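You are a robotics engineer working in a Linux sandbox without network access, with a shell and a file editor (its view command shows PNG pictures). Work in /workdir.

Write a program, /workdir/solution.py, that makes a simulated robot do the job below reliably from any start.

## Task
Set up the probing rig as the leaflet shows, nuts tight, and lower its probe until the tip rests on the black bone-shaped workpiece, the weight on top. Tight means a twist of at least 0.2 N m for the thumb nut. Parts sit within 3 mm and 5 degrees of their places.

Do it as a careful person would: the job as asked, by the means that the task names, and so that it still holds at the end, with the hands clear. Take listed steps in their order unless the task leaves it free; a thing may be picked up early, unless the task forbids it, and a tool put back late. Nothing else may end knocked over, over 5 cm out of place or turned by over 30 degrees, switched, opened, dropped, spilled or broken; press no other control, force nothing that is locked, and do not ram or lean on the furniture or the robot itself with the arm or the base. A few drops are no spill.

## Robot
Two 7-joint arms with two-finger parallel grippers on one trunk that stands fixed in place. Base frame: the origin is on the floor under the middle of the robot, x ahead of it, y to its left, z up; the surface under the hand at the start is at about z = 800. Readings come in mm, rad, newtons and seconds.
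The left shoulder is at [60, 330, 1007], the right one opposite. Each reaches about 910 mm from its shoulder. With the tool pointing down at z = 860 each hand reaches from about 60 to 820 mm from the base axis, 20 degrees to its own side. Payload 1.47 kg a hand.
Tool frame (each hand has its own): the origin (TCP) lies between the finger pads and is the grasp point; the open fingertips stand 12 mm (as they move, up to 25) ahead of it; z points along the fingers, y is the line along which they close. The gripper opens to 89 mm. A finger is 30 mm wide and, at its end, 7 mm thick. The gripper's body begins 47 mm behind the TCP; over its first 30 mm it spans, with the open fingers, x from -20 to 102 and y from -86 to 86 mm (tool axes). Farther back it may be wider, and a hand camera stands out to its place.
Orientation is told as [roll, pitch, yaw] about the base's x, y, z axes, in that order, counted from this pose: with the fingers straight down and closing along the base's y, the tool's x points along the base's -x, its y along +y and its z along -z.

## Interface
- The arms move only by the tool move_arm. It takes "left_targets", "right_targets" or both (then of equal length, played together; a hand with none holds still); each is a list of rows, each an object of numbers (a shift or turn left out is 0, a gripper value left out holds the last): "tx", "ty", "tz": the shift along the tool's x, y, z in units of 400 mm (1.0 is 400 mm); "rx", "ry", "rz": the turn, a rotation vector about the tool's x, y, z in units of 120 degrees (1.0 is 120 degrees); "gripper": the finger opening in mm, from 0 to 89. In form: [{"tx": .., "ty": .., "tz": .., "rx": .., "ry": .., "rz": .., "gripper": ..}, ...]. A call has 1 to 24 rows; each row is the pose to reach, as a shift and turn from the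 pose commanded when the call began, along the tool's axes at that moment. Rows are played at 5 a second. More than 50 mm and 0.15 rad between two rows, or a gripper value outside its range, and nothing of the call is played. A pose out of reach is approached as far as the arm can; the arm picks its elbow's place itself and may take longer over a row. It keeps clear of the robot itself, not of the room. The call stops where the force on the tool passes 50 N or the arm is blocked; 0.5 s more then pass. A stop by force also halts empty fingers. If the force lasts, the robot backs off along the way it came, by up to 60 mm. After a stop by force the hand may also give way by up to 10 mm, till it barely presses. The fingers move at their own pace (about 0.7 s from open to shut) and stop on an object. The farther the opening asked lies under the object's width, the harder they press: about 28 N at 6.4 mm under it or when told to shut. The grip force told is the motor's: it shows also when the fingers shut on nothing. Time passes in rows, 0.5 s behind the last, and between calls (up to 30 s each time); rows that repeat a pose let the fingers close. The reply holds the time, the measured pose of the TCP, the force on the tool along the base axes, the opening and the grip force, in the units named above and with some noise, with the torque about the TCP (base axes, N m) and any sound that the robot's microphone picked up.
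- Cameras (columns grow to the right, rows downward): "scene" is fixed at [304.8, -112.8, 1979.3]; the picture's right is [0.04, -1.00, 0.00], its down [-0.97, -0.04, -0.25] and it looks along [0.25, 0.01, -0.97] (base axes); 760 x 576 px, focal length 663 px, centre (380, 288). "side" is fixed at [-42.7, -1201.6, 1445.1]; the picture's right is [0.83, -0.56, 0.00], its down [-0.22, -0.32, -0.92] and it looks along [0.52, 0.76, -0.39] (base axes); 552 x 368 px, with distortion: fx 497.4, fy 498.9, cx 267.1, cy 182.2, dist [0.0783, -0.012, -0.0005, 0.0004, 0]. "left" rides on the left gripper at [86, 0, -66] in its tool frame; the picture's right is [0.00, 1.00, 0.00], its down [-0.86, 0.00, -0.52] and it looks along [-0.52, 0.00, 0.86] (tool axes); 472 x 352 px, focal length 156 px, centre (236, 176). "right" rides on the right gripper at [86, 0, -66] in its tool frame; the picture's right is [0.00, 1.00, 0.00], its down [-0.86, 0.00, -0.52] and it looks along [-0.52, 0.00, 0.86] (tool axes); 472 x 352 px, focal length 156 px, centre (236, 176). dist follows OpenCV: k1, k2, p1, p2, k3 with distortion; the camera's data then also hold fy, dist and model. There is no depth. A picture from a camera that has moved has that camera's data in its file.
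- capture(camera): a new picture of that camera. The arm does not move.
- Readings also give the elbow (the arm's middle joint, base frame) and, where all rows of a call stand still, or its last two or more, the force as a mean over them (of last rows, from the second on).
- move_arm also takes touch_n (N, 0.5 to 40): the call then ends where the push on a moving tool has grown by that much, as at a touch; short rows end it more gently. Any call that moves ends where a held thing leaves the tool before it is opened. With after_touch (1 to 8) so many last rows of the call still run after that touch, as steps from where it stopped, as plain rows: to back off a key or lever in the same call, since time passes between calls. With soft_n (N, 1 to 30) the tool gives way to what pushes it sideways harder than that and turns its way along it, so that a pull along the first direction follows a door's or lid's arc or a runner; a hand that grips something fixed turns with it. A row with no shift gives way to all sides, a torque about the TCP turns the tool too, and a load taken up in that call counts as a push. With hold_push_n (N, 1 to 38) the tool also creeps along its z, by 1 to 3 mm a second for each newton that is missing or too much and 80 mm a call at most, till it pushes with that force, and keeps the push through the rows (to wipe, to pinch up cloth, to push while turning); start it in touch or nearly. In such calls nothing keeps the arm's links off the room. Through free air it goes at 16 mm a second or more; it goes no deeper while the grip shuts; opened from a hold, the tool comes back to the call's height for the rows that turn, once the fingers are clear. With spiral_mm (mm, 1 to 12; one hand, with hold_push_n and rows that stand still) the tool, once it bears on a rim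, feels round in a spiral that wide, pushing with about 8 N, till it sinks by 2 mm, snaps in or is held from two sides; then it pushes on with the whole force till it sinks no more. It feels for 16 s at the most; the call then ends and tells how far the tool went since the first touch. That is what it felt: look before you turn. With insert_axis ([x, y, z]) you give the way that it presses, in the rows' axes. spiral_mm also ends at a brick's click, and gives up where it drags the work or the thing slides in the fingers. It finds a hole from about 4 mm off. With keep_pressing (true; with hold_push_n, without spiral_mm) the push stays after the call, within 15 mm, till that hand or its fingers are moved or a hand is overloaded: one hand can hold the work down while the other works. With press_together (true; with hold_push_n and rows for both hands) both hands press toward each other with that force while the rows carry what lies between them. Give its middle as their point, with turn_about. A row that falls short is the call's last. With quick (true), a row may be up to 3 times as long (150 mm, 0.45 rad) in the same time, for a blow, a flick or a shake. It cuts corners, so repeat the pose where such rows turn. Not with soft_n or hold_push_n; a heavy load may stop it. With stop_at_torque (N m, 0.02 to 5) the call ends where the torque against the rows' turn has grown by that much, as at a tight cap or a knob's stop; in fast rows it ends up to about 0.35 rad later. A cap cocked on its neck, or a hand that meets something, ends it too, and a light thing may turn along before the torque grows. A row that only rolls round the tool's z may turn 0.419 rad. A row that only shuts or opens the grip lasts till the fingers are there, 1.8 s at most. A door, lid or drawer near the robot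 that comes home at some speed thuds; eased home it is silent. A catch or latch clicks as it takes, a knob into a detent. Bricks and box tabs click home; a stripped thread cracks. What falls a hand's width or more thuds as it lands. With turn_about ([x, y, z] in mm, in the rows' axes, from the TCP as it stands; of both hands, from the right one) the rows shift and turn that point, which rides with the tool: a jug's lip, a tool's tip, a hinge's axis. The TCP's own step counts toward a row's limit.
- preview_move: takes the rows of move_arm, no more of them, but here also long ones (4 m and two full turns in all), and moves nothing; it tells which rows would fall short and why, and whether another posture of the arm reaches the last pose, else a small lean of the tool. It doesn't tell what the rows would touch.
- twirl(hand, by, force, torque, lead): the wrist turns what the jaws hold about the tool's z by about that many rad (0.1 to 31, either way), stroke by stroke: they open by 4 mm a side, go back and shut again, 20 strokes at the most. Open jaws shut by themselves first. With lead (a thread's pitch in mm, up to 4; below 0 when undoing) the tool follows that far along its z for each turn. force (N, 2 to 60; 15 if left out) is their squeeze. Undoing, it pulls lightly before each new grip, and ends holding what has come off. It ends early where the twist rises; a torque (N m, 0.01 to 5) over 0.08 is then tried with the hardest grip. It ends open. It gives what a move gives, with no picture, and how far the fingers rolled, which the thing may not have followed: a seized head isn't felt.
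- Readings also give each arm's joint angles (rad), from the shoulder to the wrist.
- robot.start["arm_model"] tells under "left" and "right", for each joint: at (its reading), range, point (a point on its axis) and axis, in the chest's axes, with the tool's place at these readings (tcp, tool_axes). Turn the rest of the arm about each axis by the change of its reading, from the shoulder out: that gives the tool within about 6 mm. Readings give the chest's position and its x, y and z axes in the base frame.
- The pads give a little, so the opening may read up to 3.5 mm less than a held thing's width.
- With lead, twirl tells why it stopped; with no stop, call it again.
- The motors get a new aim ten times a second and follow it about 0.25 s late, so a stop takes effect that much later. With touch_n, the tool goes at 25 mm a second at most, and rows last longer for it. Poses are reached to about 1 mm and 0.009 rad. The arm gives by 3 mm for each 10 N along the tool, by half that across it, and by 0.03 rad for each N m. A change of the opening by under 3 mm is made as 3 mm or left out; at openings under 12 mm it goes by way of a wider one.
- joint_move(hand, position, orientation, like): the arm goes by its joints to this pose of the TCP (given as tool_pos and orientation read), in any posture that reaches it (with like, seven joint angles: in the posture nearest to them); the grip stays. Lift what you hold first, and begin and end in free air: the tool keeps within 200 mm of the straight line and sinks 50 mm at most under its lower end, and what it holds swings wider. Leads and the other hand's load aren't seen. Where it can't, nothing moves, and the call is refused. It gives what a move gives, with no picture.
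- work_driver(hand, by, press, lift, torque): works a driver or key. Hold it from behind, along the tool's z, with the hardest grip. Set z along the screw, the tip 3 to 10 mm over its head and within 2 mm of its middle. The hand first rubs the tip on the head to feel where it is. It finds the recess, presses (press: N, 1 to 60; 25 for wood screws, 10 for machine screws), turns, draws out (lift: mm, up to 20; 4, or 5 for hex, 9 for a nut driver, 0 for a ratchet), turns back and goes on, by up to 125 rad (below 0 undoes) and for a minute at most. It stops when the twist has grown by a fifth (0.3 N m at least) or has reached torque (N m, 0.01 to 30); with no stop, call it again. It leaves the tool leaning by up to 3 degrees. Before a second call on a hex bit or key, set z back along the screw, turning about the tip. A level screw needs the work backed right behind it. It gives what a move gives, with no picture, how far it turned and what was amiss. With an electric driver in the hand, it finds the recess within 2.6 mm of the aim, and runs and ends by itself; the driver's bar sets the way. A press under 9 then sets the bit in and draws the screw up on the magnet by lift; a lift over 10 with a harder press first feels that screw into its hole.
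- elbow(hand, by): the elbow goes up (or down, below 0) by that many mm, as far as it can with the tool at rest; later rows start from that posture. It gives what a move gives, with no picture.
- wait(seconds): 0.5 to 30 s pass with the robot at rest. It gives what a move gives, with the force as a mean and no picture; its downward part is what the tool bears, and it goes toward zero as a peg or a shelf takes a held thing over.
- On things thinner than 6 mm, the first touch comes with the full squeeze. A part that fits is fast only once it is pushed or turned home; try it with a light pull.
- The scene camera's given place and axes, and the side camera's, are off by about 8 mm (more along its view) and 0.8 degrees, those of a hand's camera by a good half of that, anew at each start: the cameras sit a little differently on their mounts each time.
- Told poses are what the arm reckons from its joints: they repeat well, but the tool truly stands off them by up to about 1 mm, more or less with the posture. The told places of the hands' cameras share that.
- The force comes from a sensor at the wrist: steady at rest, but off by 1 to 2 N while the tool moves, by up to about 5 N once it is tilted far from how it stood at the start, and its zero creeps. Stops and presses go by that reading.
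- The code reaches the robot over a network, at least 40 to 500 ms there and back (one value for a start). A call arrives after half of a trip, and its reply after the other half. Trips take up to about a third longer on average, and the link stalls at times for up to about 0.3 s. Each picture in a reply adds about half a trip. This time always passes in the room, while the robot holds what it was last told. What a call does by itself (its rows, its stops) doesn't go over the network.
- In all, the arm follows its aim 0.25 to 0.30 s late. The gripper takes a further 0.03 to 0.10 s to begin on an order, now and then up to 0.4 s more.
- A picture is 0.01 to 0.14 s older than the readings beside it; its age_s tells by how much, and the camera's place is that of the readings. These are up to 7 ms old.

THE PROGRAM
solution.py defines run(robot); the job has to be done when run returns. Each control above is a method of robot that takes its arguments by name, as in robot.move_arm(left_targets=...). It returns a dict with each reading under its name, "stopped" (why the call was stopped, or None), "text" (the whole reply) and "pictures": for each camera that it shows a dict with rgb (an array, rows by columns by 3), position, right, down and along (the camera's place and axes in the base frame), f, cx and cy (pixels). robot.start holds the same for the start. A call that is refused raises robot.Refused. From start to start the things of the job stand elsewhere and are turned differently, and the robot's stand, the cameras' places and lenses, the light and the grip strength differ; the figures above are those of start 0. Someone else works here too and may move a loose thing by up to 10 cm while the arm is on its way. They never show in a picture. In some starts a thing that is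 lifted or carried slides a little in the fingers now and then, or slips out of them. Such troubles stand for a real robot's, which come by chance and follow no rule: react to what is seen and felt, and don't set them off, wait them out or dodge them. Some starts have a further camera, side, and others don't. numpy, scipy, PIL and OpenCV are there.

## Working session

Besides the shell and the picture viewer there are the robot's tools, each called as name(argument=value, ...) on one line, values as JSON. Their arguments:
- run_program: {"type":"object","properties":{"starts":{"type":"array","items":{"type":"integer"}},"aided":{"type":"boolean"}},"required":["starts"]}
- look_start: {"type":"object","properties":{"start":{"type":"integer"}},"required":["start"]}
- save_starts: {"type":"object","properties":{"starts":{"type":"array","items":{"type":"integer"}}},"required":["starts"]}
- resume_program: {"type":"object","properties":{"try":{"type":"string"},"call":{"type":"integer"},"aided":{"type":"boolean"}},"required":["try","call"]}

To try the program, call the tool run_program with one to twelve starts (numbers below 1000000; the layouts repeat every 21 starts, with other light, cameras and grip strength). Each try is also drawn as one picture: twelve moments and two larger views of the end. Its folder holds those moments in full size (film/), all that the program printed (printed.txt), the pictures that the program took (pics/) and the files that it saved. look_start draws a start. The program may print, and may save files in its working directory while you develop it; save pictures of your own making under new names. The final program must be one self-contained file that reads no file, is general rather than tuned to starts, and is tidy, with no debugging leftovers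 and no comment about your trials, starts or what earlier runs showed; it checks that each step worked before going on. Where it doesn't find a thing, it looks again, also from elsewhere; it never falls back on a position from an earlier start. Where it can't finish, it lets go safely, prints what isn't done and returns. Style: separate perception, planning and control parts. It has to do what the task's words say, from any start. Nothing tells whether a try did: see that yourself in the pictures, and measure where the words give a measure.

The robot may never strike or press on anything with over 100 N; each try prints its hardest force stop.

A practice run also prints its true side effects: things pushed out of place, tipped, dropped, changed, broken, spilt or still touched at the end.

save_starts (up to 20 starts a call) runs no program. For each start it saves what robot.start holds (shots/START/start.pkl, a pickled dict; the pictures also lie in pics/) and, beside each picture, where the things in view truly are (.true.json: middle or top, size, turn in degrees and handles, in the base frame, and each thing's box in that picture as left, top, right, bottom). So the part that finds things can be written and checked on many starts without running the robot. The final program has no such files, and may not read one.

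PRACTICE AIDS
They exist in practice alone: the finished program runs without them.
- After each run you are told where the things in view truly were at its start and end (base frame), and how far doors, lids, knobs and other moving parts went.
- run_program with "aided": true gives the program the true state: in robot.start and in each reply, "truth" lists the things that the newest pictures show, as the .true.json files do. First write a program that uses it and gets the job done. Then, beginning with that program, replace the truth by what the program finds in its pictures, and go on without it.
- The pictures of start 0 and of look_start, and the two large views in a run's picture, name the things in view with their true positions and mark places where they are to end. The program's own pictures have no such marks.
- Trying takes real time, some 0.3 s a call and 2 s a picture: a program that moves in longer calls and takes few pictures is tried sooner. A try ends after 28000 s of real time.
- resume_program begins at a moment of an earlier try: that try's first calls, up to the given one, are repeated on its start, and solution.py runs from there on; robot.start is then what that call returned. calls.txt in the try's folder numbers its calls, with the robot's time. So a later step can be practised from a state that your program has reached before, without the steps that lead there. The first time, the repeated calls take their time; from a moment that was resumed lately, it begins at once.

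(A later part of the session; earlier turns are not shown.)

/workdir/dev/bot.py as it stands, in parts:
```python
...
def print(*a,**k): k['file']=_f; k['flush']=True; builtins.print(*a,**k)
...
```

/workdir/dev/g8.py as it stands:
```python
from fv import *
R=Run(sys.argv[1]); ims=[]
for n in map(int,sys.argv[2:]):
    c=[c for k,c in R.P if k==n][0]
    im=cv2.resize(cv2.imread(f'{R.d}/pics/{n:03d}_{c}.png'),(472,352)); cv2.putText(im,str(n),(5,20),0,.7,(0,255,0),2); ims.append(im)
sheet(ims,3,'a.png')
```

```bash
cd /workdir && ls runs/043_start209/film runs/043_start209/pics | head -40; python3 - <<'X'
import cv2,glob,numpy as np
fs=sorted(glob.glob('/workdir/runs/043_start209/film/*'))
print(fs)
ims=[cv2.imread(f) for f in fs]
print([i.shape for i in ims])
X
cat dev/dv.py; cat src/b_shapes.py | sed -n 1,200p
```

```text
runs/043_start209/film:
00_0s.png
01_67s.png
02_241s.png
03_511s.png
04_873s.png
05_1196s.png
06_1810s.png
07_2497s.png
08_3071s.png
09_3587s.png
10_4409s.png
11_4910s.png

runs/043_start209/pics:
000_left.json
000_left.png
000_right.json
000_right.png
000_scene.json
000_scene.png
000_side.json
000_side.png
004_scene.json
004_scene.png
009_left.json
009_left.png
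014_left.json
014_left.png
019_left.json
019_left.png
023_left.json
023_left.png
027_left.json
027_left.png
032_left.json
032_left.png
039_left.json
039_left.png
045_left.json
['/workdir/runs/043_start209/film/00_0s.png', '/workdir/runs/043_start209/film/01_67s.png', '/workdir/runs/043_start209/film/02_241s.png', '/workdir/runs/043_start209/film/03_511s.png', '/workdir/runs/043_start209/film/04_873s.png', '/workdir/runs/043_start209/film/05_1196s.png', '/workdir/runs/043_start209/film/06_1810s.png', '/workdir/runs/043_start209/film/07_2497s.png', '/workdir/runs/043_start209/film/08_3071s.png', '/workdir/runs/043_start209/film/09_3587s.png', '/workdir/runs/043_start209/film/10_4409s.png', '/workdir/runs/043_start209/film/11_4910s.png']
[(400, 640, 3), (400, 640, 3), (400, 640, 3), (400, 640, 3), (400, 640, 3), (400, 640, 3), (400, 640, 3), (400, 640, 3), (400, 640, 3), (400, 640, 3), (400, 640, 3), (400, 640, 3)]
from rig import *
import rig,pickle,glob,sys,time,os
from data import draw,zoom,NAMES,SH
from vw import sheet
np.set_printoptions(precision=2,suppress=True,linewidth=200)
ALL=list(STUDS)+STEPS
if os.path.exists('/workdir/pics/a.png'): os.remove('/workdir/pics/a.png')
def mkworld(s):
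    w=World.__new__(World); w.base,w.bench,w.trays,w.unexplored=s['base'],s['bench'],s['trays'],s['unexplored']; w.decoys=[Part(SH[n],P) for n,P in s.get('decoys',[])]; w.missed=[Part(SH[n],P) for n,P in s.get('missed',[])]
    w.loose=[Part(SH[n],*r) for n,*r in s['loose']]; w.mounted={ALL[i]:P for i,P in s['mounted'].items()}; return w
def rd(run): return sorted(glob.glob(f'/workdir/runs/{run}*'))[0]
def lv(run,n):
    n=min(ns(run),key=lambda k:abs(k-n))
    d=pickle.load(open(f'{rd(run)}/dbg/v{n:04d}.pkl','rb')); v=View(d['picture'],d['told'],d['seat'],d['tool'],d['opening']); v.rgb=d['picture']['rgb']; v.truth=d['truth']; v.n=n
    v.load=d['load'] and Part(SH[d['load'][0]],d['load'][1]); v.world=mkworld(d['world']); return v
def ns(run): return [int(f[-8:-4]) for f in sorted(glob.glob(f'{rd(run)}/dbg/v*.pkl'))]
def items(v): return [(p.shape,p.pose) for p in v.world.things()]+([(v.load.shape,v.tool@v.load.pose,(0,0,255))] if v.load else [])
if __name__=='__main__':
    run=sys.argv[1]; mode=sys.argv[2]; ims=[]
    for n in map(int,sys.argv[3:]):
        v=lv(run,n)
        if mode[0]=='h': ims.append(zoom(v,items(v) if mode=='h' else [],apply(v.tool,[0,0,25.]),55,400))
        else: ims.append(draw(v,items(v) if mode=='f' else [],1.5))
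    sheet(ims,min(len(ims),3 if mode[0]=='h' else 2),'a.png')
# ======================================================================================================================
# Shapes of the parts, the bench and the hand
# ======================================================================================================================

METAL, DARK, RED, BRASS, BLUE = range(5)


@dataclass
class Marks:
    """What a shape shows to each of N eyes: M edge points with direction and visible length, and K colour spots."""

    points: np.ndarray
    tangents: np.ndarray
    lengths: np.ndarray
    spots: np.ndarray
    spot_weights: np.ndarray
    tones: np.ndarray


@dataclass
class Grip:
    """A line along a part's z on which the pads can close, across the part's y after a turn by `angle`."""

    place: tuple
    angle: float
    width: float
    low: float
    high: float
    most_lean: float
    price: float = 0.0


class Turned:
    """A body of revolution about z with its foot at the origin: sections (low, high, radius, tone) and a ball."""

    printed = False
    round = True
    ELEVATIONS = np.radians(np.arange(-87.5, 88.0, 5.0))

    def __init__(self, name, sections, bore=0.0, ball=None, anchor=None, chamfer=0.0):
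        self.name, self.bore, self.ball = name, bore, ball
        self.reversible = len(sections) == 1
        self.sections = [(low + chamfer, high - chamfer, radius - chamfer / 6, tone)
                         for low, high, radius, tone in sections]
        self.solids = [section[:3] for section in sections]
        self.pieces = [prism(circle(radius, count=16), a, b) for low, high, radius in self.solids
                       for a, b in itertools.pairwise(spaced(low, high, 9.0))]
        if ball:
            centre, radius, _ = ball
            self.solids.append((centre - 0.55 * radius, centre + 0.55 * radius, 0.9 * radius))
            self.pieces.append(np.vstack([at_height(circle(radius * np.cos(a), count=12), centre + radius * np.sin(a))
                                          for a in np.radians([-80, -40, 0, 40, 80])]))
        self.skin = np.unique(np.vstack(self.pieces), axis=0)
        self.height = self.skin[:, 2].max()
        self.radius = max(solid[2] for solid in self.solids)
        self.anchor = np.array([0.0, 0.0, anchor or self.height / 2])
        self.size = max(self.height / 2, self.radius)
        self.cue = max(section[3] for section in sections)
        widest = [solid for solid in self.solids if solid[2] == self.radius]
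        most_lean = 1.75 if self.reversible else np.pi
        self.grips = [Grip((0.0, 0.0), 0.0, 2 * self.radius, widest[0][0], widest[-1][1], most_lean)]
        self.core = np.vstack([at_height(circle(0.6 * radius, count=4), z) for low, high, radius in self.solids
                               for z in spaced(low + 2.0, high - 2.0, 6.0)])
        views = [self._seen_from(self.anchor + 170.0 * np.array([np.cos(e), 0.0, np.sin(e)]), self.size / 3.5)
                 for e in self.ELEVATIONS]
        self.table = [np.float32([view[k] for view in views]) for k in range(5)]
        self.tones = views[0][5]

    def contains(self, points):
        radii, heights = np.hypot(points[:, 0], points[:, 1]), points[:, 2]
        return np.any([(heights > low + 1.5) & (heights < high - 1.5) & (radii < radius - 1.5)
                       for low, high, radius in self.solids], 0)

    def marks(self, eyes, fine):
        azimuth = np.arctan2(eyes[:, 1], eyes[:, 0])
        reach = np.hypot(eyes[:, 0], eyes[:, 1])
        if fine:
            *arrays, tones = self._seen_from(np.array([reach[0], 0.0, eyes[0, 2]]), 1.8)
            points, tangents, lengths, spots, weights = (array[None] for array in arrays)
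        else:
            elevation = np.arctan2(eyes[:, 2] - self.anchor[2], reach)
            index = np.clip((elevation / np.pi + 0.5) * len(self.ELEVATIONS), 0, len(self.ELEVATIONS) - 1).astype(int)
            points, tangents, lengths, spots, weights = (array[index] for array in self.table)
            tones = self.tones
        spin = np.zeros((len(eyes), 3, 3), np.float32)
        spin[:, 0, 0] = spin[:, 1, 1] = np.cos(azimuth)
        spin[:, 0, 1], spin[:, 1, 0], spin[:, 2, 2] = np.sin(azimuth), -np.sin(azimuth), 1.0
        return Marks(points @ spin, tangents @ spin, lengths, spots @ spin, weights, tones)

    def _seen_from(self, eye, step):
        """Rims, limbs and colour spots as seen from an eye in the x-z plane."""
        edges, spots = [], []

        def add_ring(height, radius, shown=True):
            ring = circle(1.0, count=max(8, 2 * int(np.pi * radius / step)))
            edges.append((at_height(ring * radius, height), at_height(ring[:, ::-1] * [-1, 1], 0.0),
                          np.full(len(ring), shown * 2 * np.pi * radius / len(ring))))

        for height, radius in sorted({(z, r) for low, high, r, _ in self.sections for z in (low, high)}):
            add_ring(height, radius)
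        if self.bore:
            add_ring(self.sections[-1][1], self.bore, eye[2] > self.height)
            add_ring(0.0, self.bore, eye[2] < 0.0)
        for low, high, radius, tone in self.sections:
            count = max(1, int(round((high - low) / step)))
            heights = low + (np.arange(count) + 0.5) * (high - low) / count
            grazing = np.arccos(min(1.0, radius / max(eye[0], 1e-6)))
            for side in (-1.0, 1.0):
                limb = np.tile([radius * np.cos(grazing), side * radius * np.sin(grazing)], (count, 1))
                edges.append((np.c_[limb, heights], np.tile(UP, (count, 1)),
                              np.full(count, (grazing > 0.3) * (high - low) / count)))
            wall = radius * np.array([[0.87, -0.5], [0.87, 0.5]])
            face = circle(0.75 * radius, count=4)
            spots += [(p, tone, radius * (high - low)) for p in at_height(wall, (low + high) / 2)]
            spots += [(p, tone, radius * radius * 0.8) for p in at_height(face, high if eye[2] > high else low)]
        if self.ball:
            height, radius, tone = self.ball
            sight = unit(eye - height * UP)
            plane = np.array([[0.0, 1.0, 0.0], np.cross(sight, [0.0, 1.0, 0.0])])
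            ring = circle(1.0, count=max(8, 2 * int(np.pi * radius / step)))
            edges.append((height * UP + radius * ring @ plane, (ring[:, ::-1] * [-1, 1]) @ plane,
                          np.full(len(ring), 2 * np.pi * radius / len(ring))))
            spots.append((height * UP + radius * sight, tone, np.pi * radius * radius))
        points, tangents, lengths = (np.concatenate(column) for column in zip(*edges))
        places, tones, areas = (np.array(column) for column in zip(*spots))
        return points, tangents, lengths * self._open(points, eye), places, areas * self._open(places, eye), tones

    def _open(self, points, eye):
        """Which points the body itself does not hide from the eye."""
        rays = eye - points
        rise = np.where(np.abs(rays[:, 2]) < 1e-6, 1e-6, rays[:, 2])
        nearest = -np.sum(points[:, :2] * rays[:, :2], 1) / (np.sum(rays[:, :2] ** 2, 1) + 1e-9)
        hidden = np.zeros(len(points), bool)
        for low, high, radius, *_ in self.sections + self.solids[len(self.sections):]:
            first, last = np.sort([(low + 0.1 - points[:, 2]) / rise, (high - 0.1 - points[:, 2]) / rise], axis=0)
            closest = points[:, :2] + np.clip(nearest, np.maximum(first, 0.0), last)[:, None] * rays[:, :2]
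            hidden |= (last > 0.0) & (np.hypot(*closest.T) < radius - 0.1)
        return ~hidden


class Flat:
    """Outlines drawn up along z from the origin, with round holes (centre, radius) through them."""

    round = False
    cue = DARK

    def __init__(self, name, outlines, height, holes=(), spots=(), tone=METAL, grips=(), reversible=False,
                 printed=False, coarse_step=8.0):
        self.name, self.outlines, self.height, self.holes = name, outlines, height, holes
        self.grips, self.reversible, self.printed = grips, reversible, printed
        corners = np.vstack(outlines)
        self.anchor = np.r_[(corners.min(0) + corners.max(0)) / 2, height / 2]
        self.size, self.breadth = np.ptp(corners, axis=0).max() / 2, np.ptp(corners[:, 1])
        self.spots = at_height(np.reshape(spots, (-1, 2)), height)
        self.tones = np.full(len(self.spots), tone)
        self.core = self.spots - height / 2 * UP
        self.edges = {False: self._edges(coarse_step, bool(grips)), True: self._edges(2.5, not printed)}
        rim = np.vstack([walk(outline, 2.5)[0] for outline in outlines])
        self.skin = prism(rim, 0.0, height)
        cuts = spaced(corners[:, 0].min(), corners[:, 0].max(), 8.0)
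        self.pieces = [prism(rim[(rim[:, 0] > a - 2.6) & (rim[:, 0] < b + 2.6)], 0.0, height)
                       for a, b in itertools.pairwise(cuts)] if holes else [prism(corners, 0.0, height)]

    def _edges(self, step, with_foot):
        """Rows of point, direction, length, whether the edge lies at the foot, and whether it is on an outline."""
        loops = [(outline, True) for outline in self.outlines]
        loops += [(circle(radius, centre), False) for centre, radius in self.holes]
        rows = []
        for (loop, outer), at_foot in itertools.product(loops, (False, True)[:1 + with_foot]):
            points, tangents, length = walk(loop, step)
            rows.append(np.c_[at_height(points, 0.0 if at_foot else self.height), at_height(tangents, 0.0),
                              np.tile([length, at_foot, outer], (len(points), 1))])
        return np.float32(np.vstack(rows))

    def contains(self, points):
        outline = np.float32(self.outlines[0])
        return np.array([1.5 < z < self.height - 1.5 and cv2.pointPolygonTest(outline, (x, y), True) > 1.5
                         for x, y, z in points.tolist()])

    def marks(self, eyes, fine):
        edges = self.edges[fine]
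        points, tangents, lengths = edges[:, :3], edges[:, 3:6], edges[:, 6]
        shown = np.where(edges[:, 7] > 0.0, eyes[:, 2:] < 0.0, eyes[:, 2:] > self.height)
        spots = self.spots[None]
        if fine or self.grips:
            walls = np.cross(tangents, np.float32(UP)) * edges[:, 8:]
            shown |= eyes @ walls.T - np.sum(points * walls, 1) > 0.1 * np.linalg.norm(eyes, axis=1, keepdims=True)
            spots = spots + np.outer(np.clip(eyes[:, 2] - self.height, -self.height, 0.0), UP)[:, None]
        return Marks(points[None], tangents[None], lengths * shown, spots, np.ones((1, len(self.spots))), self.tones)


BONE_STROKES = [((-40, 0), (-40, 0), 24.0), ((-40, 0), (40, 0), 11.0), ((40, 0), (40, 0), 16.0)]
BOW_SPINE = [(-30.0, 0.0), (-17.4, 10.1), (0.0, 14.9), (17.4, 10.1), (30.0, 0.0)]
BOW_STROKES = [(a, b, 14.5) for a, b in itertools.pairwise(BOW_SPINE)]
BRIDGE_OUTLINE = np.vstack([circle(5.0, corner, 16)[np.arange(4 * k, 4 * k + 5) % 16]
                            for k, corner in enumerate([(112, 12), (-112, 12), (-112, -12), (112, -12)])])

BONE_GRIPS = [Grip((7.5, 0.0), 0.0, 22.0, 0.0, 26.0, 0.45)] + [
    Grip((-40.0, 0.0), angle, 48.0, 0.0, 26.0, 0.55, 2.0) for angle in np.radians([-25, 0, 25])]
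BOW_GRIPS = [Grip((0.0, 11.4), 0.0, 36.0, 0.0, 26.0, 0.1)] + [
```

```bash
cd /workdir && sed -n 200,384p src/b_shapes.py; python3 - <<'X'
import cv2,glob,numpy as np
fs=sorted(glob.glob('/workdir/runs/043_start209/pics/*_scene.png'))
print(fs)
a=cv2.imread(fs[1]); 
b=cv2.imread('/workdir/runs/043_start209/pics/000_side.png')
a=cv2.resize(a[90:400,150:700],None,fx=2.2,fy=2.2,interpolation=cv2.INTER_CUBIC)
cv2.imwrite('/workdir/pics/a.png',a)
X
```

```text
BOW_GRIPS = [Grip((0.0, 11.4), 0.0, 36.0, 0.0, 26.0, 0.1)] + [
    Grip((23.0 * side, 3.0), -0.5 * side, 33.0, 0.0, 26.0, 0.35, 3.0) for side in (-1, 1)]
BRIDGE_GRIPS = [Grip((x, 0.0), 0.0, 34.0, 0.0, 12.0, 0.3, (x / 25) ** 2) for x in np.arange(-60.0, 61.0, 20.0)]

DOWEL = Turned("dowel", [(0, 42, 6.0, METAL)], chamfer=1.5)
ROUND = Turned("round workpiece", [(0, 26, 22.0, DARK)], bore=7.5)
BALL = Turned("datum ball", [(0, 11, 6.0, METAL), (11, 25, 11.0, METAL), (25, 37, 3.5, METAL)], ball=(46, 10.0, METAL))
COLUMN = Turned("column", [(0, 72, 11.0, METAL)], bore=5.0)
NUT = Turned("thumb nut", [(0, 5.5, 7.0, BRASS), (5.5, 16, 13.5, BRASS)], bore=4.0)
BUSH = Turned("guide bush", [(0, 11, 8.0, RED), (11, 25, 14.0, RED)], bore=5.8)
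PROBE = Turned("probe", [(10, 85, 5.0, METAL), (85, 101, 11.0, DARK), (101, 106.3, 21.0, METAL),
                         (106.3, 124, 21.0, BLUE), (124, 130, 21.0, METAL), (130, 147, 4.8, METAL)],
               ball=(3, 3.0, RED), anchor=115)
WEIGHT = Turned("weight", [(0, 14, 24.0, DARK)], bore=5.3)
BONE = Flat("bone-shaped workpiece", [blend_outline(BONE_STROKES, 16.0)], 26.0, [((-40, 0), 7.2), ((40, 0), 7.2)],
            [(-56, 0), (-40, 16), (-40, -16), (-22, 0), (-8, 0), (8, 0), (24, 0), (40, 11), (40, -11)],
            DARK, BONE_GRIPS)
BOW = Flat("bowed workpiece", [blend_outline(BOW_STROKES, 14.0)], 26.0, [((-30, 0), 7.2), ((30, 0), 7.2)],
           [(-38, -7), (-18, 4), (-18, 18), (0, 8), (0, 22), (18, 4), (18, 18), (38, -7)], DARK, BOW_GRIPS)
BRIDGE = Flat("bridge", [BRIDGE_OUTLINE], 12.0, [((-100, 0), 5.0), ((0, 0), 8.5), ((100, 0), 5.0)],
              [(x, y) for x in (-75, -30, 30, 75) for y in (-9, 9)], METAL, BRIDGE_GRIPS, reversible=True,
              coarse_step=14.0)

# The base's frame has its origin in the middle of its top face.
BASE_THICKNESS, HOLE_DEPTH, STUD_HEIGHT = 18.0, 12.0, 98.0
BONE_PLACE, BOW_PLACE, ROUND_PLACE, BALL_PLACE = (0.0, 40.0), (-62.0, -52.0), (32.0, -45.0), (98.0, -45.0)
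DOWEL_PLACES = [(-40.0, 40.0), (40.0, 40.0), (-92.0, -52.0), (-32.0, -52.0), ROUND_PLACE]
STUD_PLACES, GUIDE_CENTRE = [(-100.0, 40.0), (100.0, 40.0)], (*BONE_PLACE, 85.0)
BASE_OUTLINE = rectangle(-125, 125, -85, 85)
BASE = Flat("base", [BASE_OUTLINE], BASE_THICKNESS, spots=lattice([-110, -70, 0, 75, 110], [-70, 0, 75]), tone=DARK)
STUD = Turned("stud", [(0, STUD_HEIGHT, 4.0, METAL)])
BASE_PRINT = Flat("base print",
                  [blend_outline(BONE_STROKES, 16.0, 2.0) + BONE_PLACE, circle(24.0, ROUND_PLACE, 64),
                   blend_outline(BOW_STROKES, 14.0, 2.0) + BOW_PLACE],
                  0.0, [(place, 8.0) for place in DOWEL_PLACES + [BALL_PLACE]], printed=True, coarse_step=6.0)


@dataclass(eq=False)
class Step:
    """A part's place in the base's frame, how far it goes down into that place, how much of it is then out of sight,
    the earlier parts that it goes onto, how much of its way down it has to be screwed, and whether it then sways
    about the middle of the guide bush."""

    shape: object
    place: tuple
    stroke: float
    sunk: float = 0.0
    mates: tuple = ()
    thread: float = 0.0
    sways: bool = False


def read_leaflet():
    """The base's two studs, and the steps of the leaflet in their order."""
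    studs = tuple(Step(STUD, (*place, 0.0), 0.0) for place in STUD_PLACES)
    dowels = [Step(DOWEL, (*place, -HOLE_DEPTH), HOLE_DEPTH, HOLE_DEPTH) for place in DOWEL_PLACES]
    workpieces = [Step(shape, (*place, 0.0), DOWEL.height - HOLE_DEPTH, mates=tuple(mates)) for shape, place, mates
                  in ((ROUND, ROUND_PLACE, dowels[4:]), (BOW, BOW_PLACE, dowels[2:4]), (BONE, BONE_PLACE, dowels[:2]))]
    ball = Step(BALL, (*BALL_PLACE, -11.0), 11.0, 11.0)
    columns = [Step(COLUMN, stud.place, STUD_HEIGHT, mates=(stud,)) for stud in studs]
    bridge = Step(BRIDGE, (*BONE_PLACE, 72.0), STUD_HEIGHT - 72.0, mates=studs)
    nuts = [Step(NUT, (*stud.place[:2], 84.0), STUD_HEIGHT - 84.0, mates=(stud,), thread=7.5) for stud in studs]
    bush = Step(BUSH, (*BONE_PLACE, 73.0), 11.0, 11.0, (bridge,))
    probe = Step(PROBE, (*BONE_PLACE, BONE.height), 98.0 - BONE.height, mates=(bush,), sways=True)
    weight = Step(WEIGHT, (*BONE_PLACE, BONE.height + 130.3), 18.0, mates=(probe,), sways=True)
    return studs, [*dowels, *workpieces, ball, *columns, bridge, *nuts, bush, probe, weight]


STUDS, STEPS = read_leaflet()
TRAY_PARTS = [(BONE, BOW, ROUND, BALL, DOWEL), (PROBE, BRIDGE, WEIGHT, BUSH, NUT, COLUMN)]
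WORKPIECES = (ROUND, BOW, BONE)
PART_SHAPES = (BONE, BOW, PROBE, BRIDGE, ROUND, WEIGHT, BUSH, NUT, COLUMN, BALL, DOWEL)
THREAD_PITCH, TIGHT = 1.25, 0.2

# The bench's frame has its origin on the table top, midway between the places of the two trays.
TABLE_LEVEL, TRAY_HEIGHT = 800.0, 6.0
TRAY_PLACES = [(0.0, 300.0), (0.0, -300.0)]
TRAY_OUTLINE = rectangle(-105, 105, -140, 140)
BOARD_OUTLINE = rectangle(135, 435, -143, 307) @ about("z", -0.0215)[:2, :2] + [7.7, -2.5]
TABLE_OUTLINE = rectangle(-380, 450, -625, 760)
TRAY = Flat("tray", [TRAY_OUTLINE], TRAY_HEIGHT, coarse_step=14.0)
BOARD = Flat("breadboard", [BOARD_OUTLINE], 14.5, coarse_step=14.0)
BENCH = Flat("bench", [TRAY_OUTLINE + place for place in TRAY_PLACES] + [BOARD_OUTLINE], TRAY_HEIGHT,
             spots=lattice([160, 200], [-110, 80, 270]), tone=DARK, coarse_step=30.0)
PLATE = Flat("steel plate", [rectangle(-20, 312, 483, 775)], 16.0)
BENCH_CLUTTER = ([prism(rectangle(200, 435, -143, 210), 15.0, 95.0)]
                 + [prism(circle(19.0, (x, 513), 12), 16.0, 34.0) for x in (5, 288)]
                 + [prism(rectangle(x, x + 8, -590, -158), 0.0, min(300.0, (x - 142) * 1.9))
                    for x in range(150, 330, 8)])
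SOCKET = Turned("socket", [(0, 8, 10.0, METAL)], bore=6.8)
TUBE = Turned("tube", [(0, 42, 9.5, METAL)], bore=6.0)
PEG = Turned("peg", [(0, 12, 4.0, METAL)])
REST = Flat("rest", [rectangle(-22, 22, -5, 5)], 10.0)
TUBE_PLACE = (0.0, 70.0)
TRAY_HOLDERS = [[(SOCKET, (-70.0, y)) for y in range(-108, 109, 54)] + [(SOCKET, (-5.0, 30.0))],
                [(TUBE, TUBE_PLACE), (PEG, (0.0, -40.0)), (PEG, (0.0, -100.0)), (PEG, (-70.0, -15.0)),
                 (REST, (75.0, -65.0)), (REST, (75.0, 65.0))]]

CAMERA_PLACE = np.array([86.0, 0.0, -66.0])


def finger_reach(opening):
    """How far the fingertips stand ahead of the tool's origin."""
    return np.sqrt(55.0 ** 2 - (opening / 2 - 9.0) ** 2) - 30.0


def both_sides(boxes):
    return boxes + [(x, (-y[1], -y[0]), z) for x, y, z in boxes]


def finger_boxes(opening):
    """Pads, finger backs and knuckles as (x, y, z) ranges in the tool's frame."""
    tip, half = finger_reach(opening), opening / 2
    return both_sides([((-15, 15), (half, half + 7), (tip - 12, tip)),
                       ((-15, 15), (half, half + 14), (tip - 50, tip - 12)),
                       ((-14, 14), (half, half + 26), (tip - 62, tip - 42))])


def housing_boxes(opening):
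    """Finger links, gripper body, connector, camera and wrist as (x, y, z) ranges in the tool's frame."""
    return both_sides([((-10, 10), (opening / 2, 56 + 0.37 * opening), (-88, finger_reach(opening) - 58))]) + [
        ((-24, 32), (-54, 54), (-90, -46)), ((-35, 38), (-52, 52), (-160, -90)), ((-60, -25), (-25, 25), (-122, -80)),
        ((72, 114), (-19, 19), (-100, -60)), ((33, 80), (-7, 7), (-130, -88)), ((-42, 42), (-45, 45), (-230, -160))]


def box_skin(boxes, step):
    """Points on the faces of boxes."""
    skins = []
    for box in boxes:
        points = lattice(*[spaced(low, high, step) for low, high in box])
        skins.append(points[np.any((points == np.min(box, 1)) | (points == np.max(box, 1)), axis=1)])
    return np.vstack(skins)


@dataclass(eq=False)
class Part:
    """A part whose pose is known; one that is `engaged` on another has to be drawn so far along its axis to be free."""

    shape: object
    pose: np.ndarray
    support: float = 1.0
    examined: bool = False
    engaged: float = 0.0

    @property
    def centre(self):
        return apply(self.pose, self.shape.anchor)

    @property
    def skin(self):
        return apply(self.pose, self.shape.skin)

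    def pieces(self):
        return [apply(self.pose, piece) for piece in self.shape.pieces]


class Terrain:
    """A height map of convex pieces on the table."""

    CELL, CORNER, SHAPE = 1.5, np.array([100.0, -800.0]), (640, 1120)

    def __init__(self, floor, pieces):
        self.floor = floor
        self.maps = {0.0: np.full(self.SHAPE, floor, np.float32)}
        for piece in sorted(pieces, key=lambda corners: corners[:, 2].max()):
            cells = np.int32(np.rint((piece[:, 1::-1] - self.CORNER[::-1]) / self.CELL * 16))
            cv2.fillConvexPoly(self.maps[0.0], cv2.convexHull(cells), float(piece[:, 2].max()), shift=4)

    def height(self, points, margin=0.0):
        """The greatest height within `margin` of each point or, for a margin below zero, the least."""
        if margin not in self.maps:
            step = min(margin, 7.5)
            self.height(np.zeros((1, 3)), margin - step)
            reach = np.arange(-int(abs(step) / self.CELL), int(abs(step) / self.CELL) + 1) * self.CELL
            disc = np.uint8(np.hypot(*np.meshgrid(reach, reach)) <= abs(step) + 0.3)
            self.maps[margin] = (cv2.dilate if step > 0.0 else cv2.erode)(self.maps[margin - step], disc)
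        cells = ((points[..., k] - self.CORNER[k]) / self.CELL + 0.5 for k in range(2))
        row, column = (np.clip(cell, 0, count - 1).astype(np.int32) for cell, count in zip(cells, self.SHAPE))
        return self.maps[margin].ravel()[row * self.SHAPE[1] + column]

    def headroom(self, points, margin):
        """How far each set of points stays above everything within `margin` of it."""
        return np.min(points[..., 2] - self.height(points, margin), -1)


['/workdir/runs/043_start209/pics/000_scene.png', '/workdir/runs/043_start209/pics/004_scene.png', '/workdir/runs/043_start209/pics/810_scene.png']
```

View /workdir/pics/a.png

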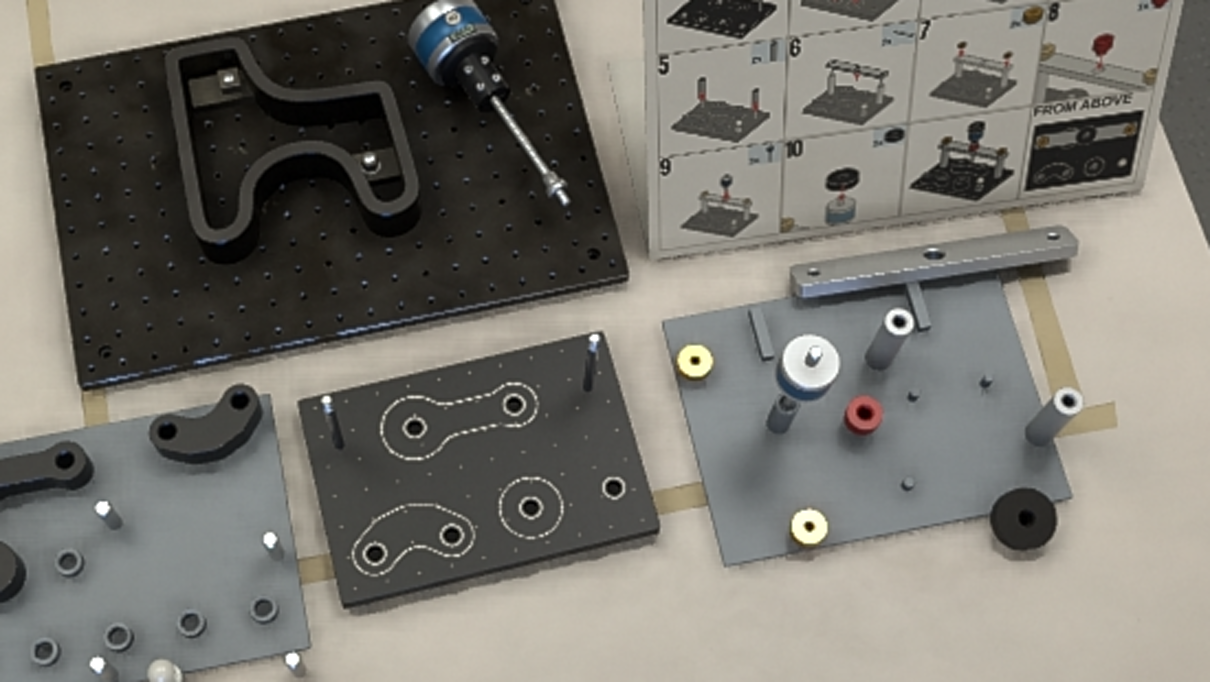

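```bash
cd /workdir && sed -n '640,830p' runs/043_start209/calls.txt | awk '{printf "%s:%s:%s  ", $1,$2,substr($4,1,5)} END{print ""}' | fold -w 220; ls runs/043_start209/pics/*.png | sed 's/.*\///' | awk -F_ '$1+0>620 && $1+0<1000' | sort -n | tr '\n' ' '
```

```text
640:1240.1:captu  641:1242.8:joint  642:1244.2:wait  643:1244.7:captu  644:1247.8:move_  645:1249.9:joint  646:1251.4:wait  647:1251.9:captu  648:1254.7:move_  649:1256.2:wait  650:1256.6:captu  651:1258.2:move_  652:126
1.6:move_  653:1263.8:move_  654:1266.3:move_  655:1270.8:move_  656:1272.5:move_  657:1275.7:joint  658:1278.7:joint  659:1280.0:joint  660:1281.5:wait  661:1281.9:captu  662:1284.1:joint  663:1285.5:wait  664:1286.2:ca
ptu  665:1289.0:joint  666:1290.5:wait  667:1290.9:captu  668:1293.7:joint  669:1295.2:wait  670:1295.7:captu  671:1297.7:joint  672:1299.2:wait  673:1299.7:captu  674:1312.6:joint  675:1315.3:joint  676:1317.1:joint  67
7:1318.5:wait  678:1319.0:captu  679:1321.9:joint  680:1323.3:wait  681:1323.9:captu  682:1326.6:joint  683:1328.0:wait  684:1328.5:captu  685:1335.8:move_  686:1339.0:joint  687:1342.2:joint  688:1343.8:joint  689:1346.
0:move_  690:1348.7:move_  691:1350.0:move_  692:1354.0:move_  693:1358.0:move_  694:1359.8:move_  695:1361.4:move_  696:1365.5:move_  697:1368.5:joint  698:1369.8:joint  699:1371.3:wait  700:1371.7:captu  701:1373.6:joi
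nt  702:1375.0:wait  703:1375.4:captu  704:1378.2:joint  705:1379.8:wait  706:1380.2:captu  707:1382.9:joint  708:1384.4:wait  709:1384.8:captu  710:1386.7:joint  711:1388.2:wait  712:1388.8:captu  713:1394.4:joint  714:
1395.9:wait  715:1396.4:captu  716:1399.1:joint  717:1400.6:wait  718:1401.0:captu  719:1403.8:joint  720:1405.2:wait  721:1405.7:captu  722:1409.1:move_  723:1410.9:joint  724:1412.3:wait  725:1412.7:captu  726:1415.5:m
ove_  727:1417.1:wait  728:1417.6:captu  729:1419.2:move_  730:1422.5:move_  731:1424.4:move_  732:1426.4:move_  733:1431.5:move_  734:1432.9:move_  735:1435.5:joint  736:1438.2:joint  737:1439.6:wait  738:1440.1:captu  
739:1441.8:joint  740:1443.2:wait  741:1443.8:captu  742:1446.7:joint  743:1448.2:wait  744:1448.6:captu  745:1451.4:joint  746:1452.8:wait  747:1453.2:captu  748:1454.9:joint  749:1456.4:wait  750:1457.0:captu  751:1470
.3:joint  752:1470.7:captu  753:1474.0:joint  754:1476.1:joint  755:1477.6:wait  756:1478.0:captu  757:1480.8:joint  758:1482.2:wait  759:1482.6:captu  760:1484.8:joint  761:1486.3:wait  762:1486.7:captu  763:1488.9:join
t  764:1490.3:wait  765:1490.8:captu  766:1492.7:joint  767:1494.1:wait  768:1494.6:captu  769:1503.1:move_  770:1505.7:joint  771:1508.4:joint  772:1509.7:joint  773:1512.0:move_  774:1515.1:move_  775:1516.3:move_  776
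:1521.9:move_  777:1527.5:move_  778:1529.3:move_  779:1531.0:move_  780:1534.9:move_  781:1537.8:joint  782:1539.3:joint  783:1540.8:wait  784:1541.2:captu  785:1543.6:joint  786:1545.0:wait  787:1545.5:captu  788:1548.
3:joint  789:1549.7:wait  790:1550.1:captu  791:1552.9:joint  792:1554.4:wait  793:1554.8:captu  794:1557.1:joint  795:1558.5:wait  796:1559.0:captu  797:1567.6:move_  798:1570.6:joint  799:1573.5:joint  800:1575.4:move_
  801:1578.7:move_  802:1580.0:move_  803:1584.0:move_  804:1588.0:move_  805:1589.8:move_  806:1591.4:move_  807:1595.4:move_  808:1597.2:joint  809:1598.8:joint  810:1600.2:wait  811:1600.7:captu  812:1602.4:joint  813
:1603.8:wait  814:1604.2:captu  815:1607.0:joint  816:1608.4:wait  817:1608.9:captu  818:1611.6:joint  819:1613.0:wait  820:1613.5:captu  821:1615.2:joint  822:1616.7:wait  823:1617.1:captu  824:1625.5:move_  825:1628.1:
joint  826:1630.5:joint  827:1632.3:move_  828:1635.5:move_  829:1636.8:move_  830:1638.9:move_  
621_right.png 624_right.png 628_right.png 631_right.png 640_right.png 643_right.png 654_right.png 657_right.png 660_right.png 663_right.png 666_right.png 672_right.png 676_right.png 679_right.png 682_right.png 685_right.png 688_right.png 692_right.png 695_right.png 698_right.png 702_right.png 705_right.png 717_right.png 720_right.png 723_right.png 726_right.png 729_right.png 734_right.png 737_right.png 741_right.png 757_right.png 760_right.png 763_right.png 766_right.png 769_right.png 772_right.png 776_right.png 779_right.png 783_right.png 786_right.png 796_right.png 799_right.png 802_right.png 805_right.png 808_right.png 810_scene.png 814_right.png 817_right.png 820_right.png 823_right.png 826_right.png 842_right.png 845_right.png 849_right.png 852_right.png 855_right.png 870_right.png 873_right.png 876_right.png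 879_right.png 882_right.png 896_right.png 899_right.png 902_right.png 905_right.png 908_right.png 921_right.png 924_right.png 927_right.png 931_right.png 934_right.png 948_right.png 951_right.png 954_right.png 957_right.png 960_right.png 973_right.png 976_right.png 979_right.png 982_right.png 985_right.png 999_right.png 
```

```bash
cd /workdir/dev && python3 g8.py 043_start209 628 631 640 643 654 657 660 666 672 676 679 682 && cp ../pics/a.png ../pics/b.png && python3 g8.py 043_start209 685 688 692 695 698 702 705 717 726 734 741 757; sed -n '560,645p' ../runs/043_start209/calls.txt | awk '{printf "%s:%s:%s  ", $1,$2,substr($4,1,5)} END{print ""}' | fold -w 220
```

```text
560:1093.8:wait  561:1094.3:captu  562:1106.7:joint  563:1109.2:joint  564:1110.7:wait  565:1111.1:captu  566:1113.9:joint  567:1115.3:wait  568:1115.8:captu  569:1118.5:joint  570:1120.0:wait  571:1120.4:captu  572:1125
.3:move_  573:1127.4:joint  574:1128.9:wait  575:1129.3:captu  576:1132.1:move_  577:1133.7:wait  578:1134.1:captu  579:1135.7:move_  580:1139.5:move_  581:1141.6:move_  582:1144.4:move_  583:1146.2:joint  584:1148.7:joi
nt  585:1150.2:wait  586:1150.6:captu  587:1152.9:move_  588:1154.3:wait  589:1154.8:captu  590:1156.7:move_  591:1159.7:move_  592:1162.1:move_  593:1164.3:move_  594:1166.2:move_  595:1167.6:joint  596:1170.2:joint  59
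7:1172.8:joint  598:1174.1:joint  599:1175.6:wait  600:1176.0:captu  601:1177.7:joint  602:1179.2:wait  603:1179.7:captu  604:1182.2:joint  605:1183.6:wait  606:1184.2:captu  607:1187.0:joint  608:1188.5:wait  609:1188.9
:captu  610:1190.8:joint  611:1192.2:wait  612:1192.7:captu  613:1195.5:move_  614:1197.9:joint  615:1200.3:joint  616:1201.8:wait  617:1202.3:captu  618:1204.6:move_  619:1206.5:joint  620:1208.0:wait  621:1208.4:captu 
 622:1210.3:joint  623:1211.7:wait  624:1212.2:captu  625:1214.9:joint  626:1216.4:wait  627:1216.9:captu  628:1219.6:joint  629:1221.1:wait  630:1221.5:captu  631:1223.6:joint  632:1225.0:wait  633:1225.4:captu  634:123
2.2:joint  635:1233.6:joint  636:1235.1:wait  637:1235.5:captu  638:1238.1:joint  639:1239.6:wait  640:1240.1:captu  641:1242.8:joint  642:1244.2:wait  643:1244.7:captu  644:1247.8:move_  645:1249.9:joint  
```

View /workdir/pics/a.png

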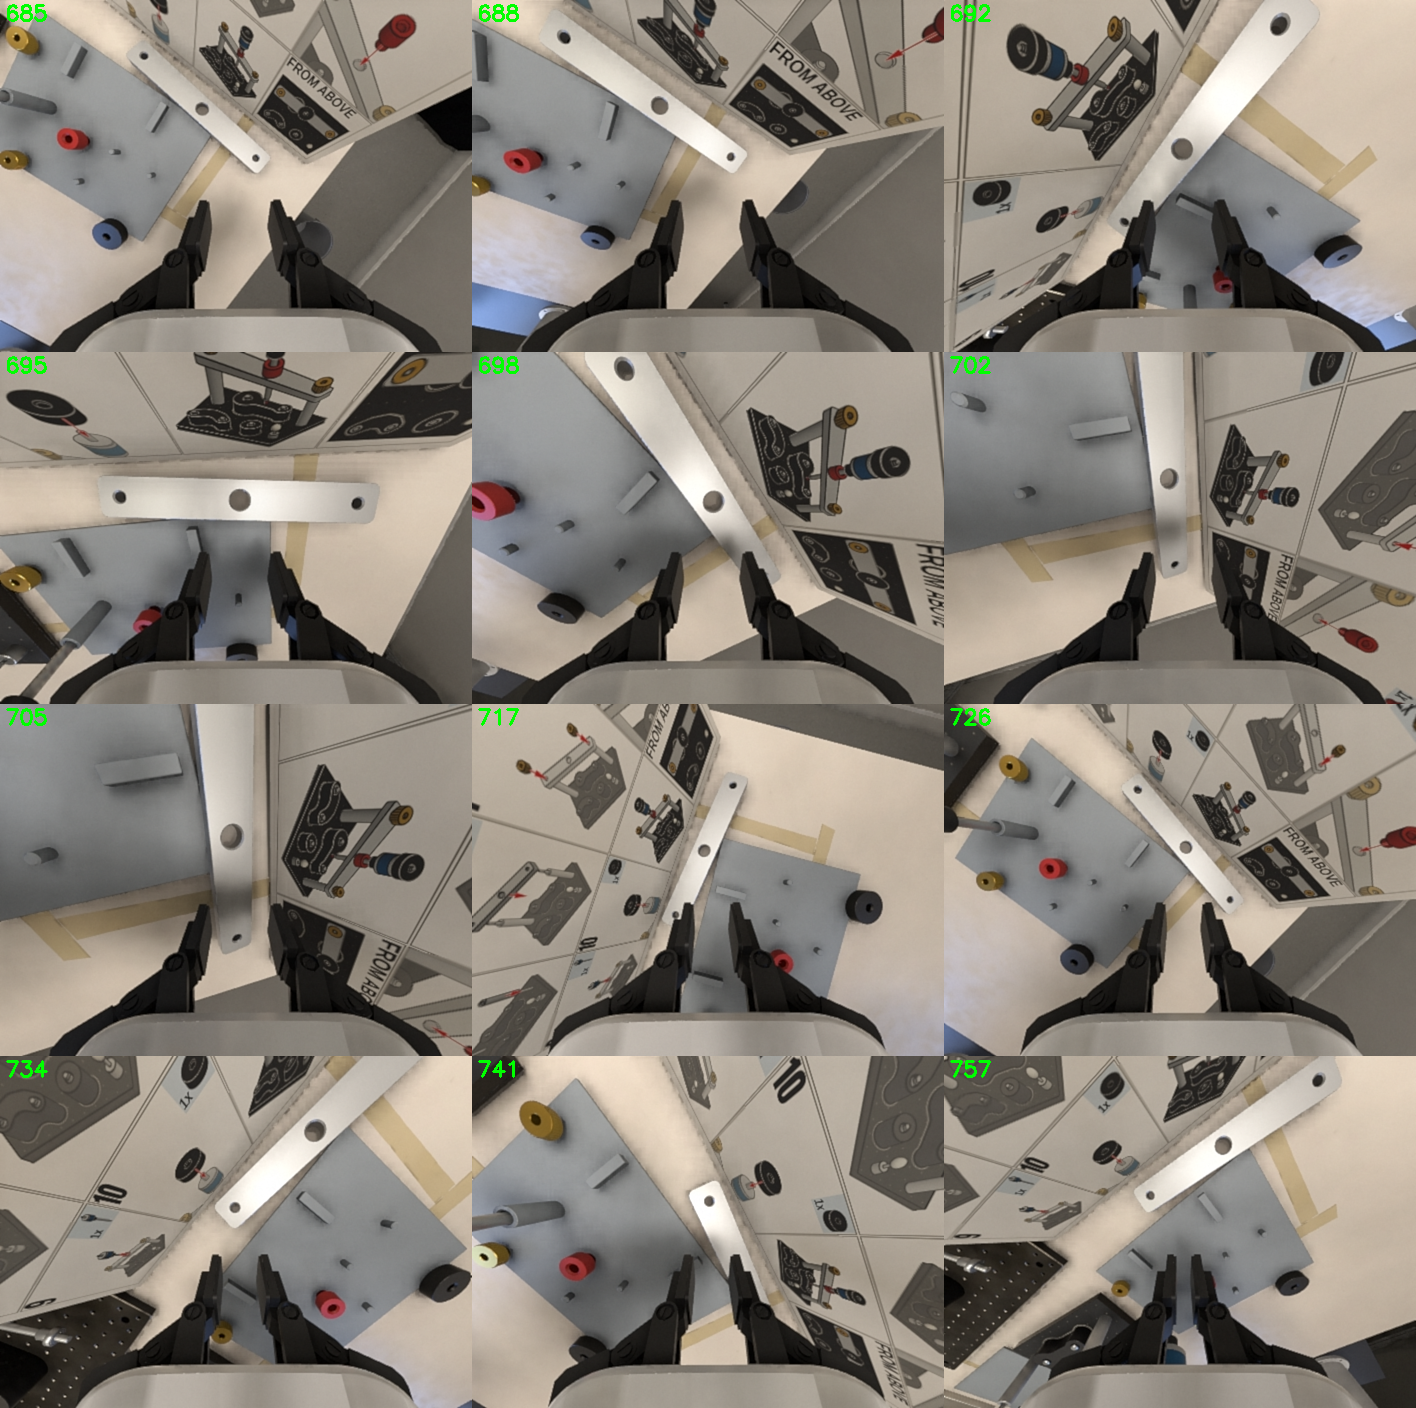

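```bash
cd /workdir/dev && python3 g8.py 043_start209 628 631 640 643 654 657 660 666 672 676 679 682; sed -n '1,12p' ../runs/043_start209/calls.txt; cat ../runs/043_start209/pics/654_right.json
```

```text
1 3.1 s joint_move
2 6.5 s joint_move
3 7.0 s capture
4 9.9 s joint_move
5 12.4 s joint_move
6 13.9 s wait
7 14.3 s capture
8 17.8 s joint_move
9 20.2 s joint_move
10 21.7 s wait
11 22.1 s capture
12 24.3 s joint_move
{"position": [810.4, -305.4, 998.5], "right": [-0.5796, -0.8149, -0.0025], "down": [-0.7359, 0.522, 0.4312], "along": [-0.3501, 0.2519, -0.9023], "f": 156.2, "cx": 236.0, "cy": 176.0, "age_s": 0.045}
```

View /workdir/pics/a.png

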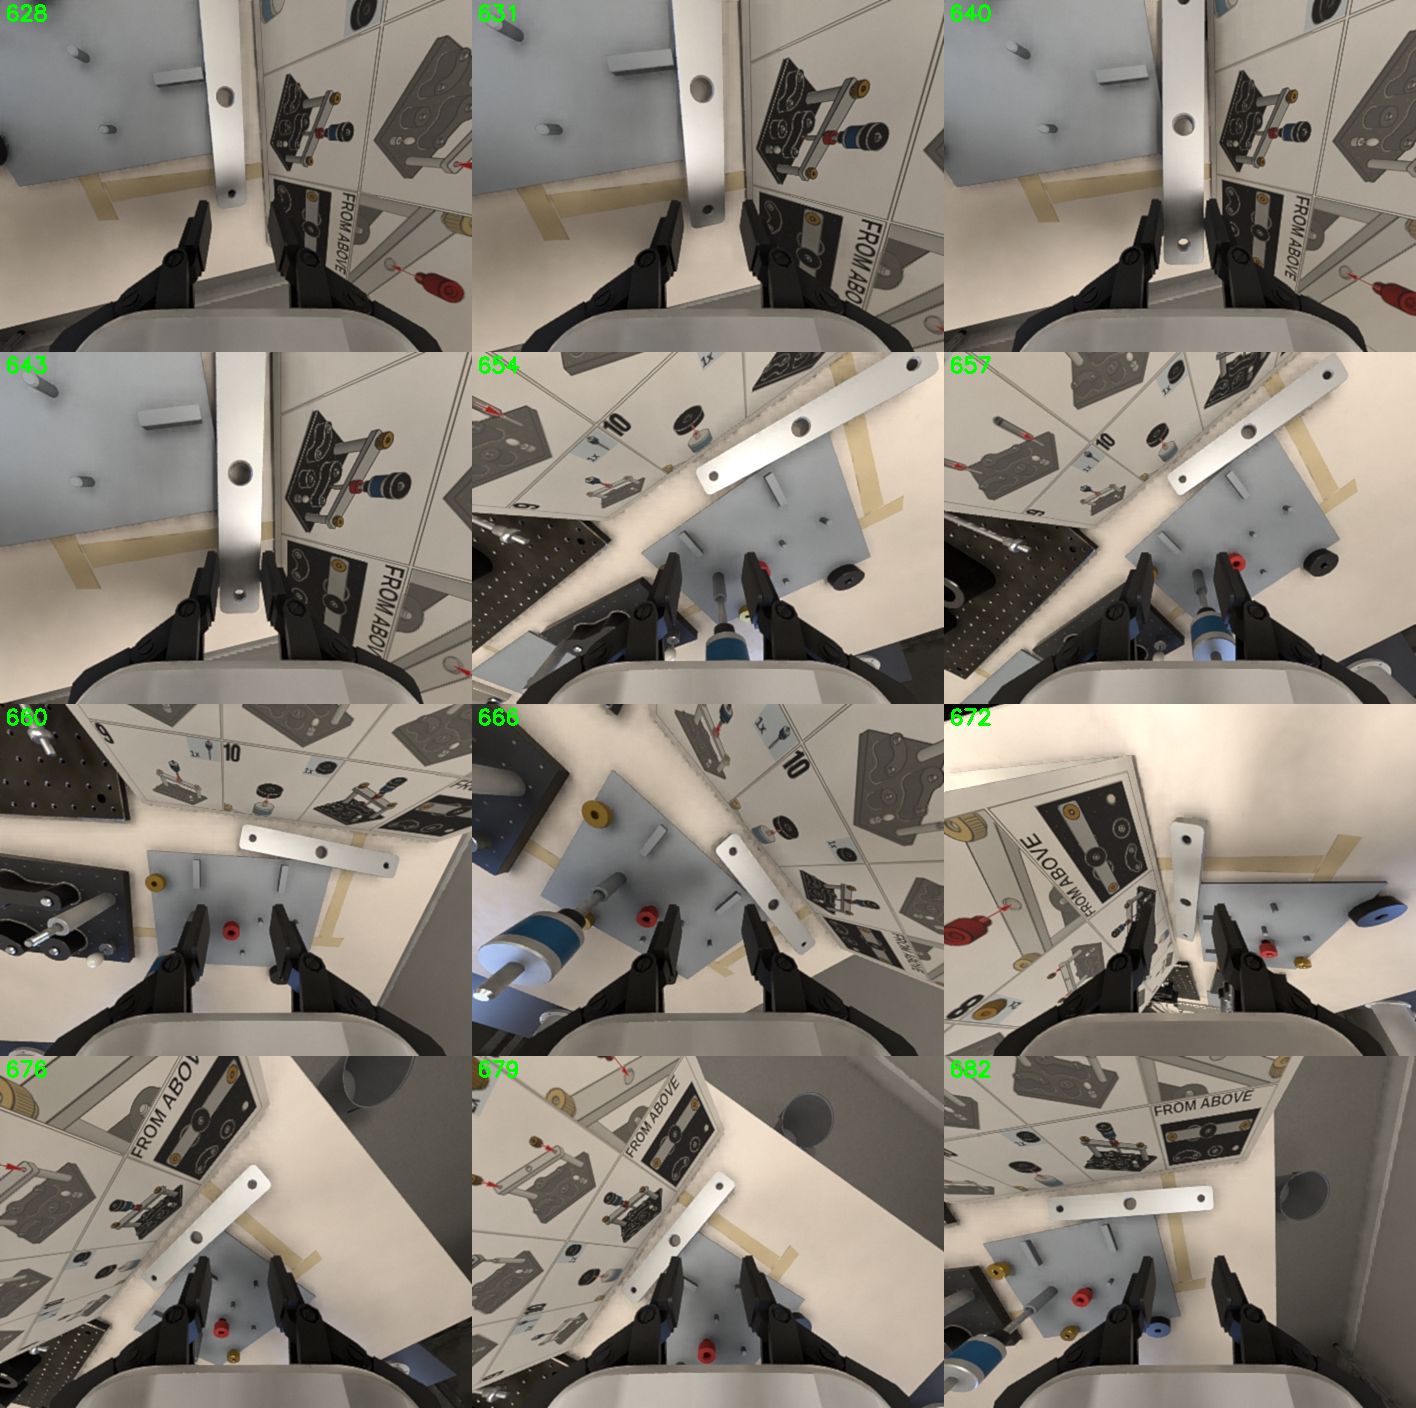

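```bash
cd /workdir && cat > solution.py <<'X'
import pickle
def run(robot):
    print(robot.start["text"])
    for c in ("scene","right","side"):
        try: robot.capture(camera=c)
        except Exception as e: print(e)
X
```

```text
(no output)
```

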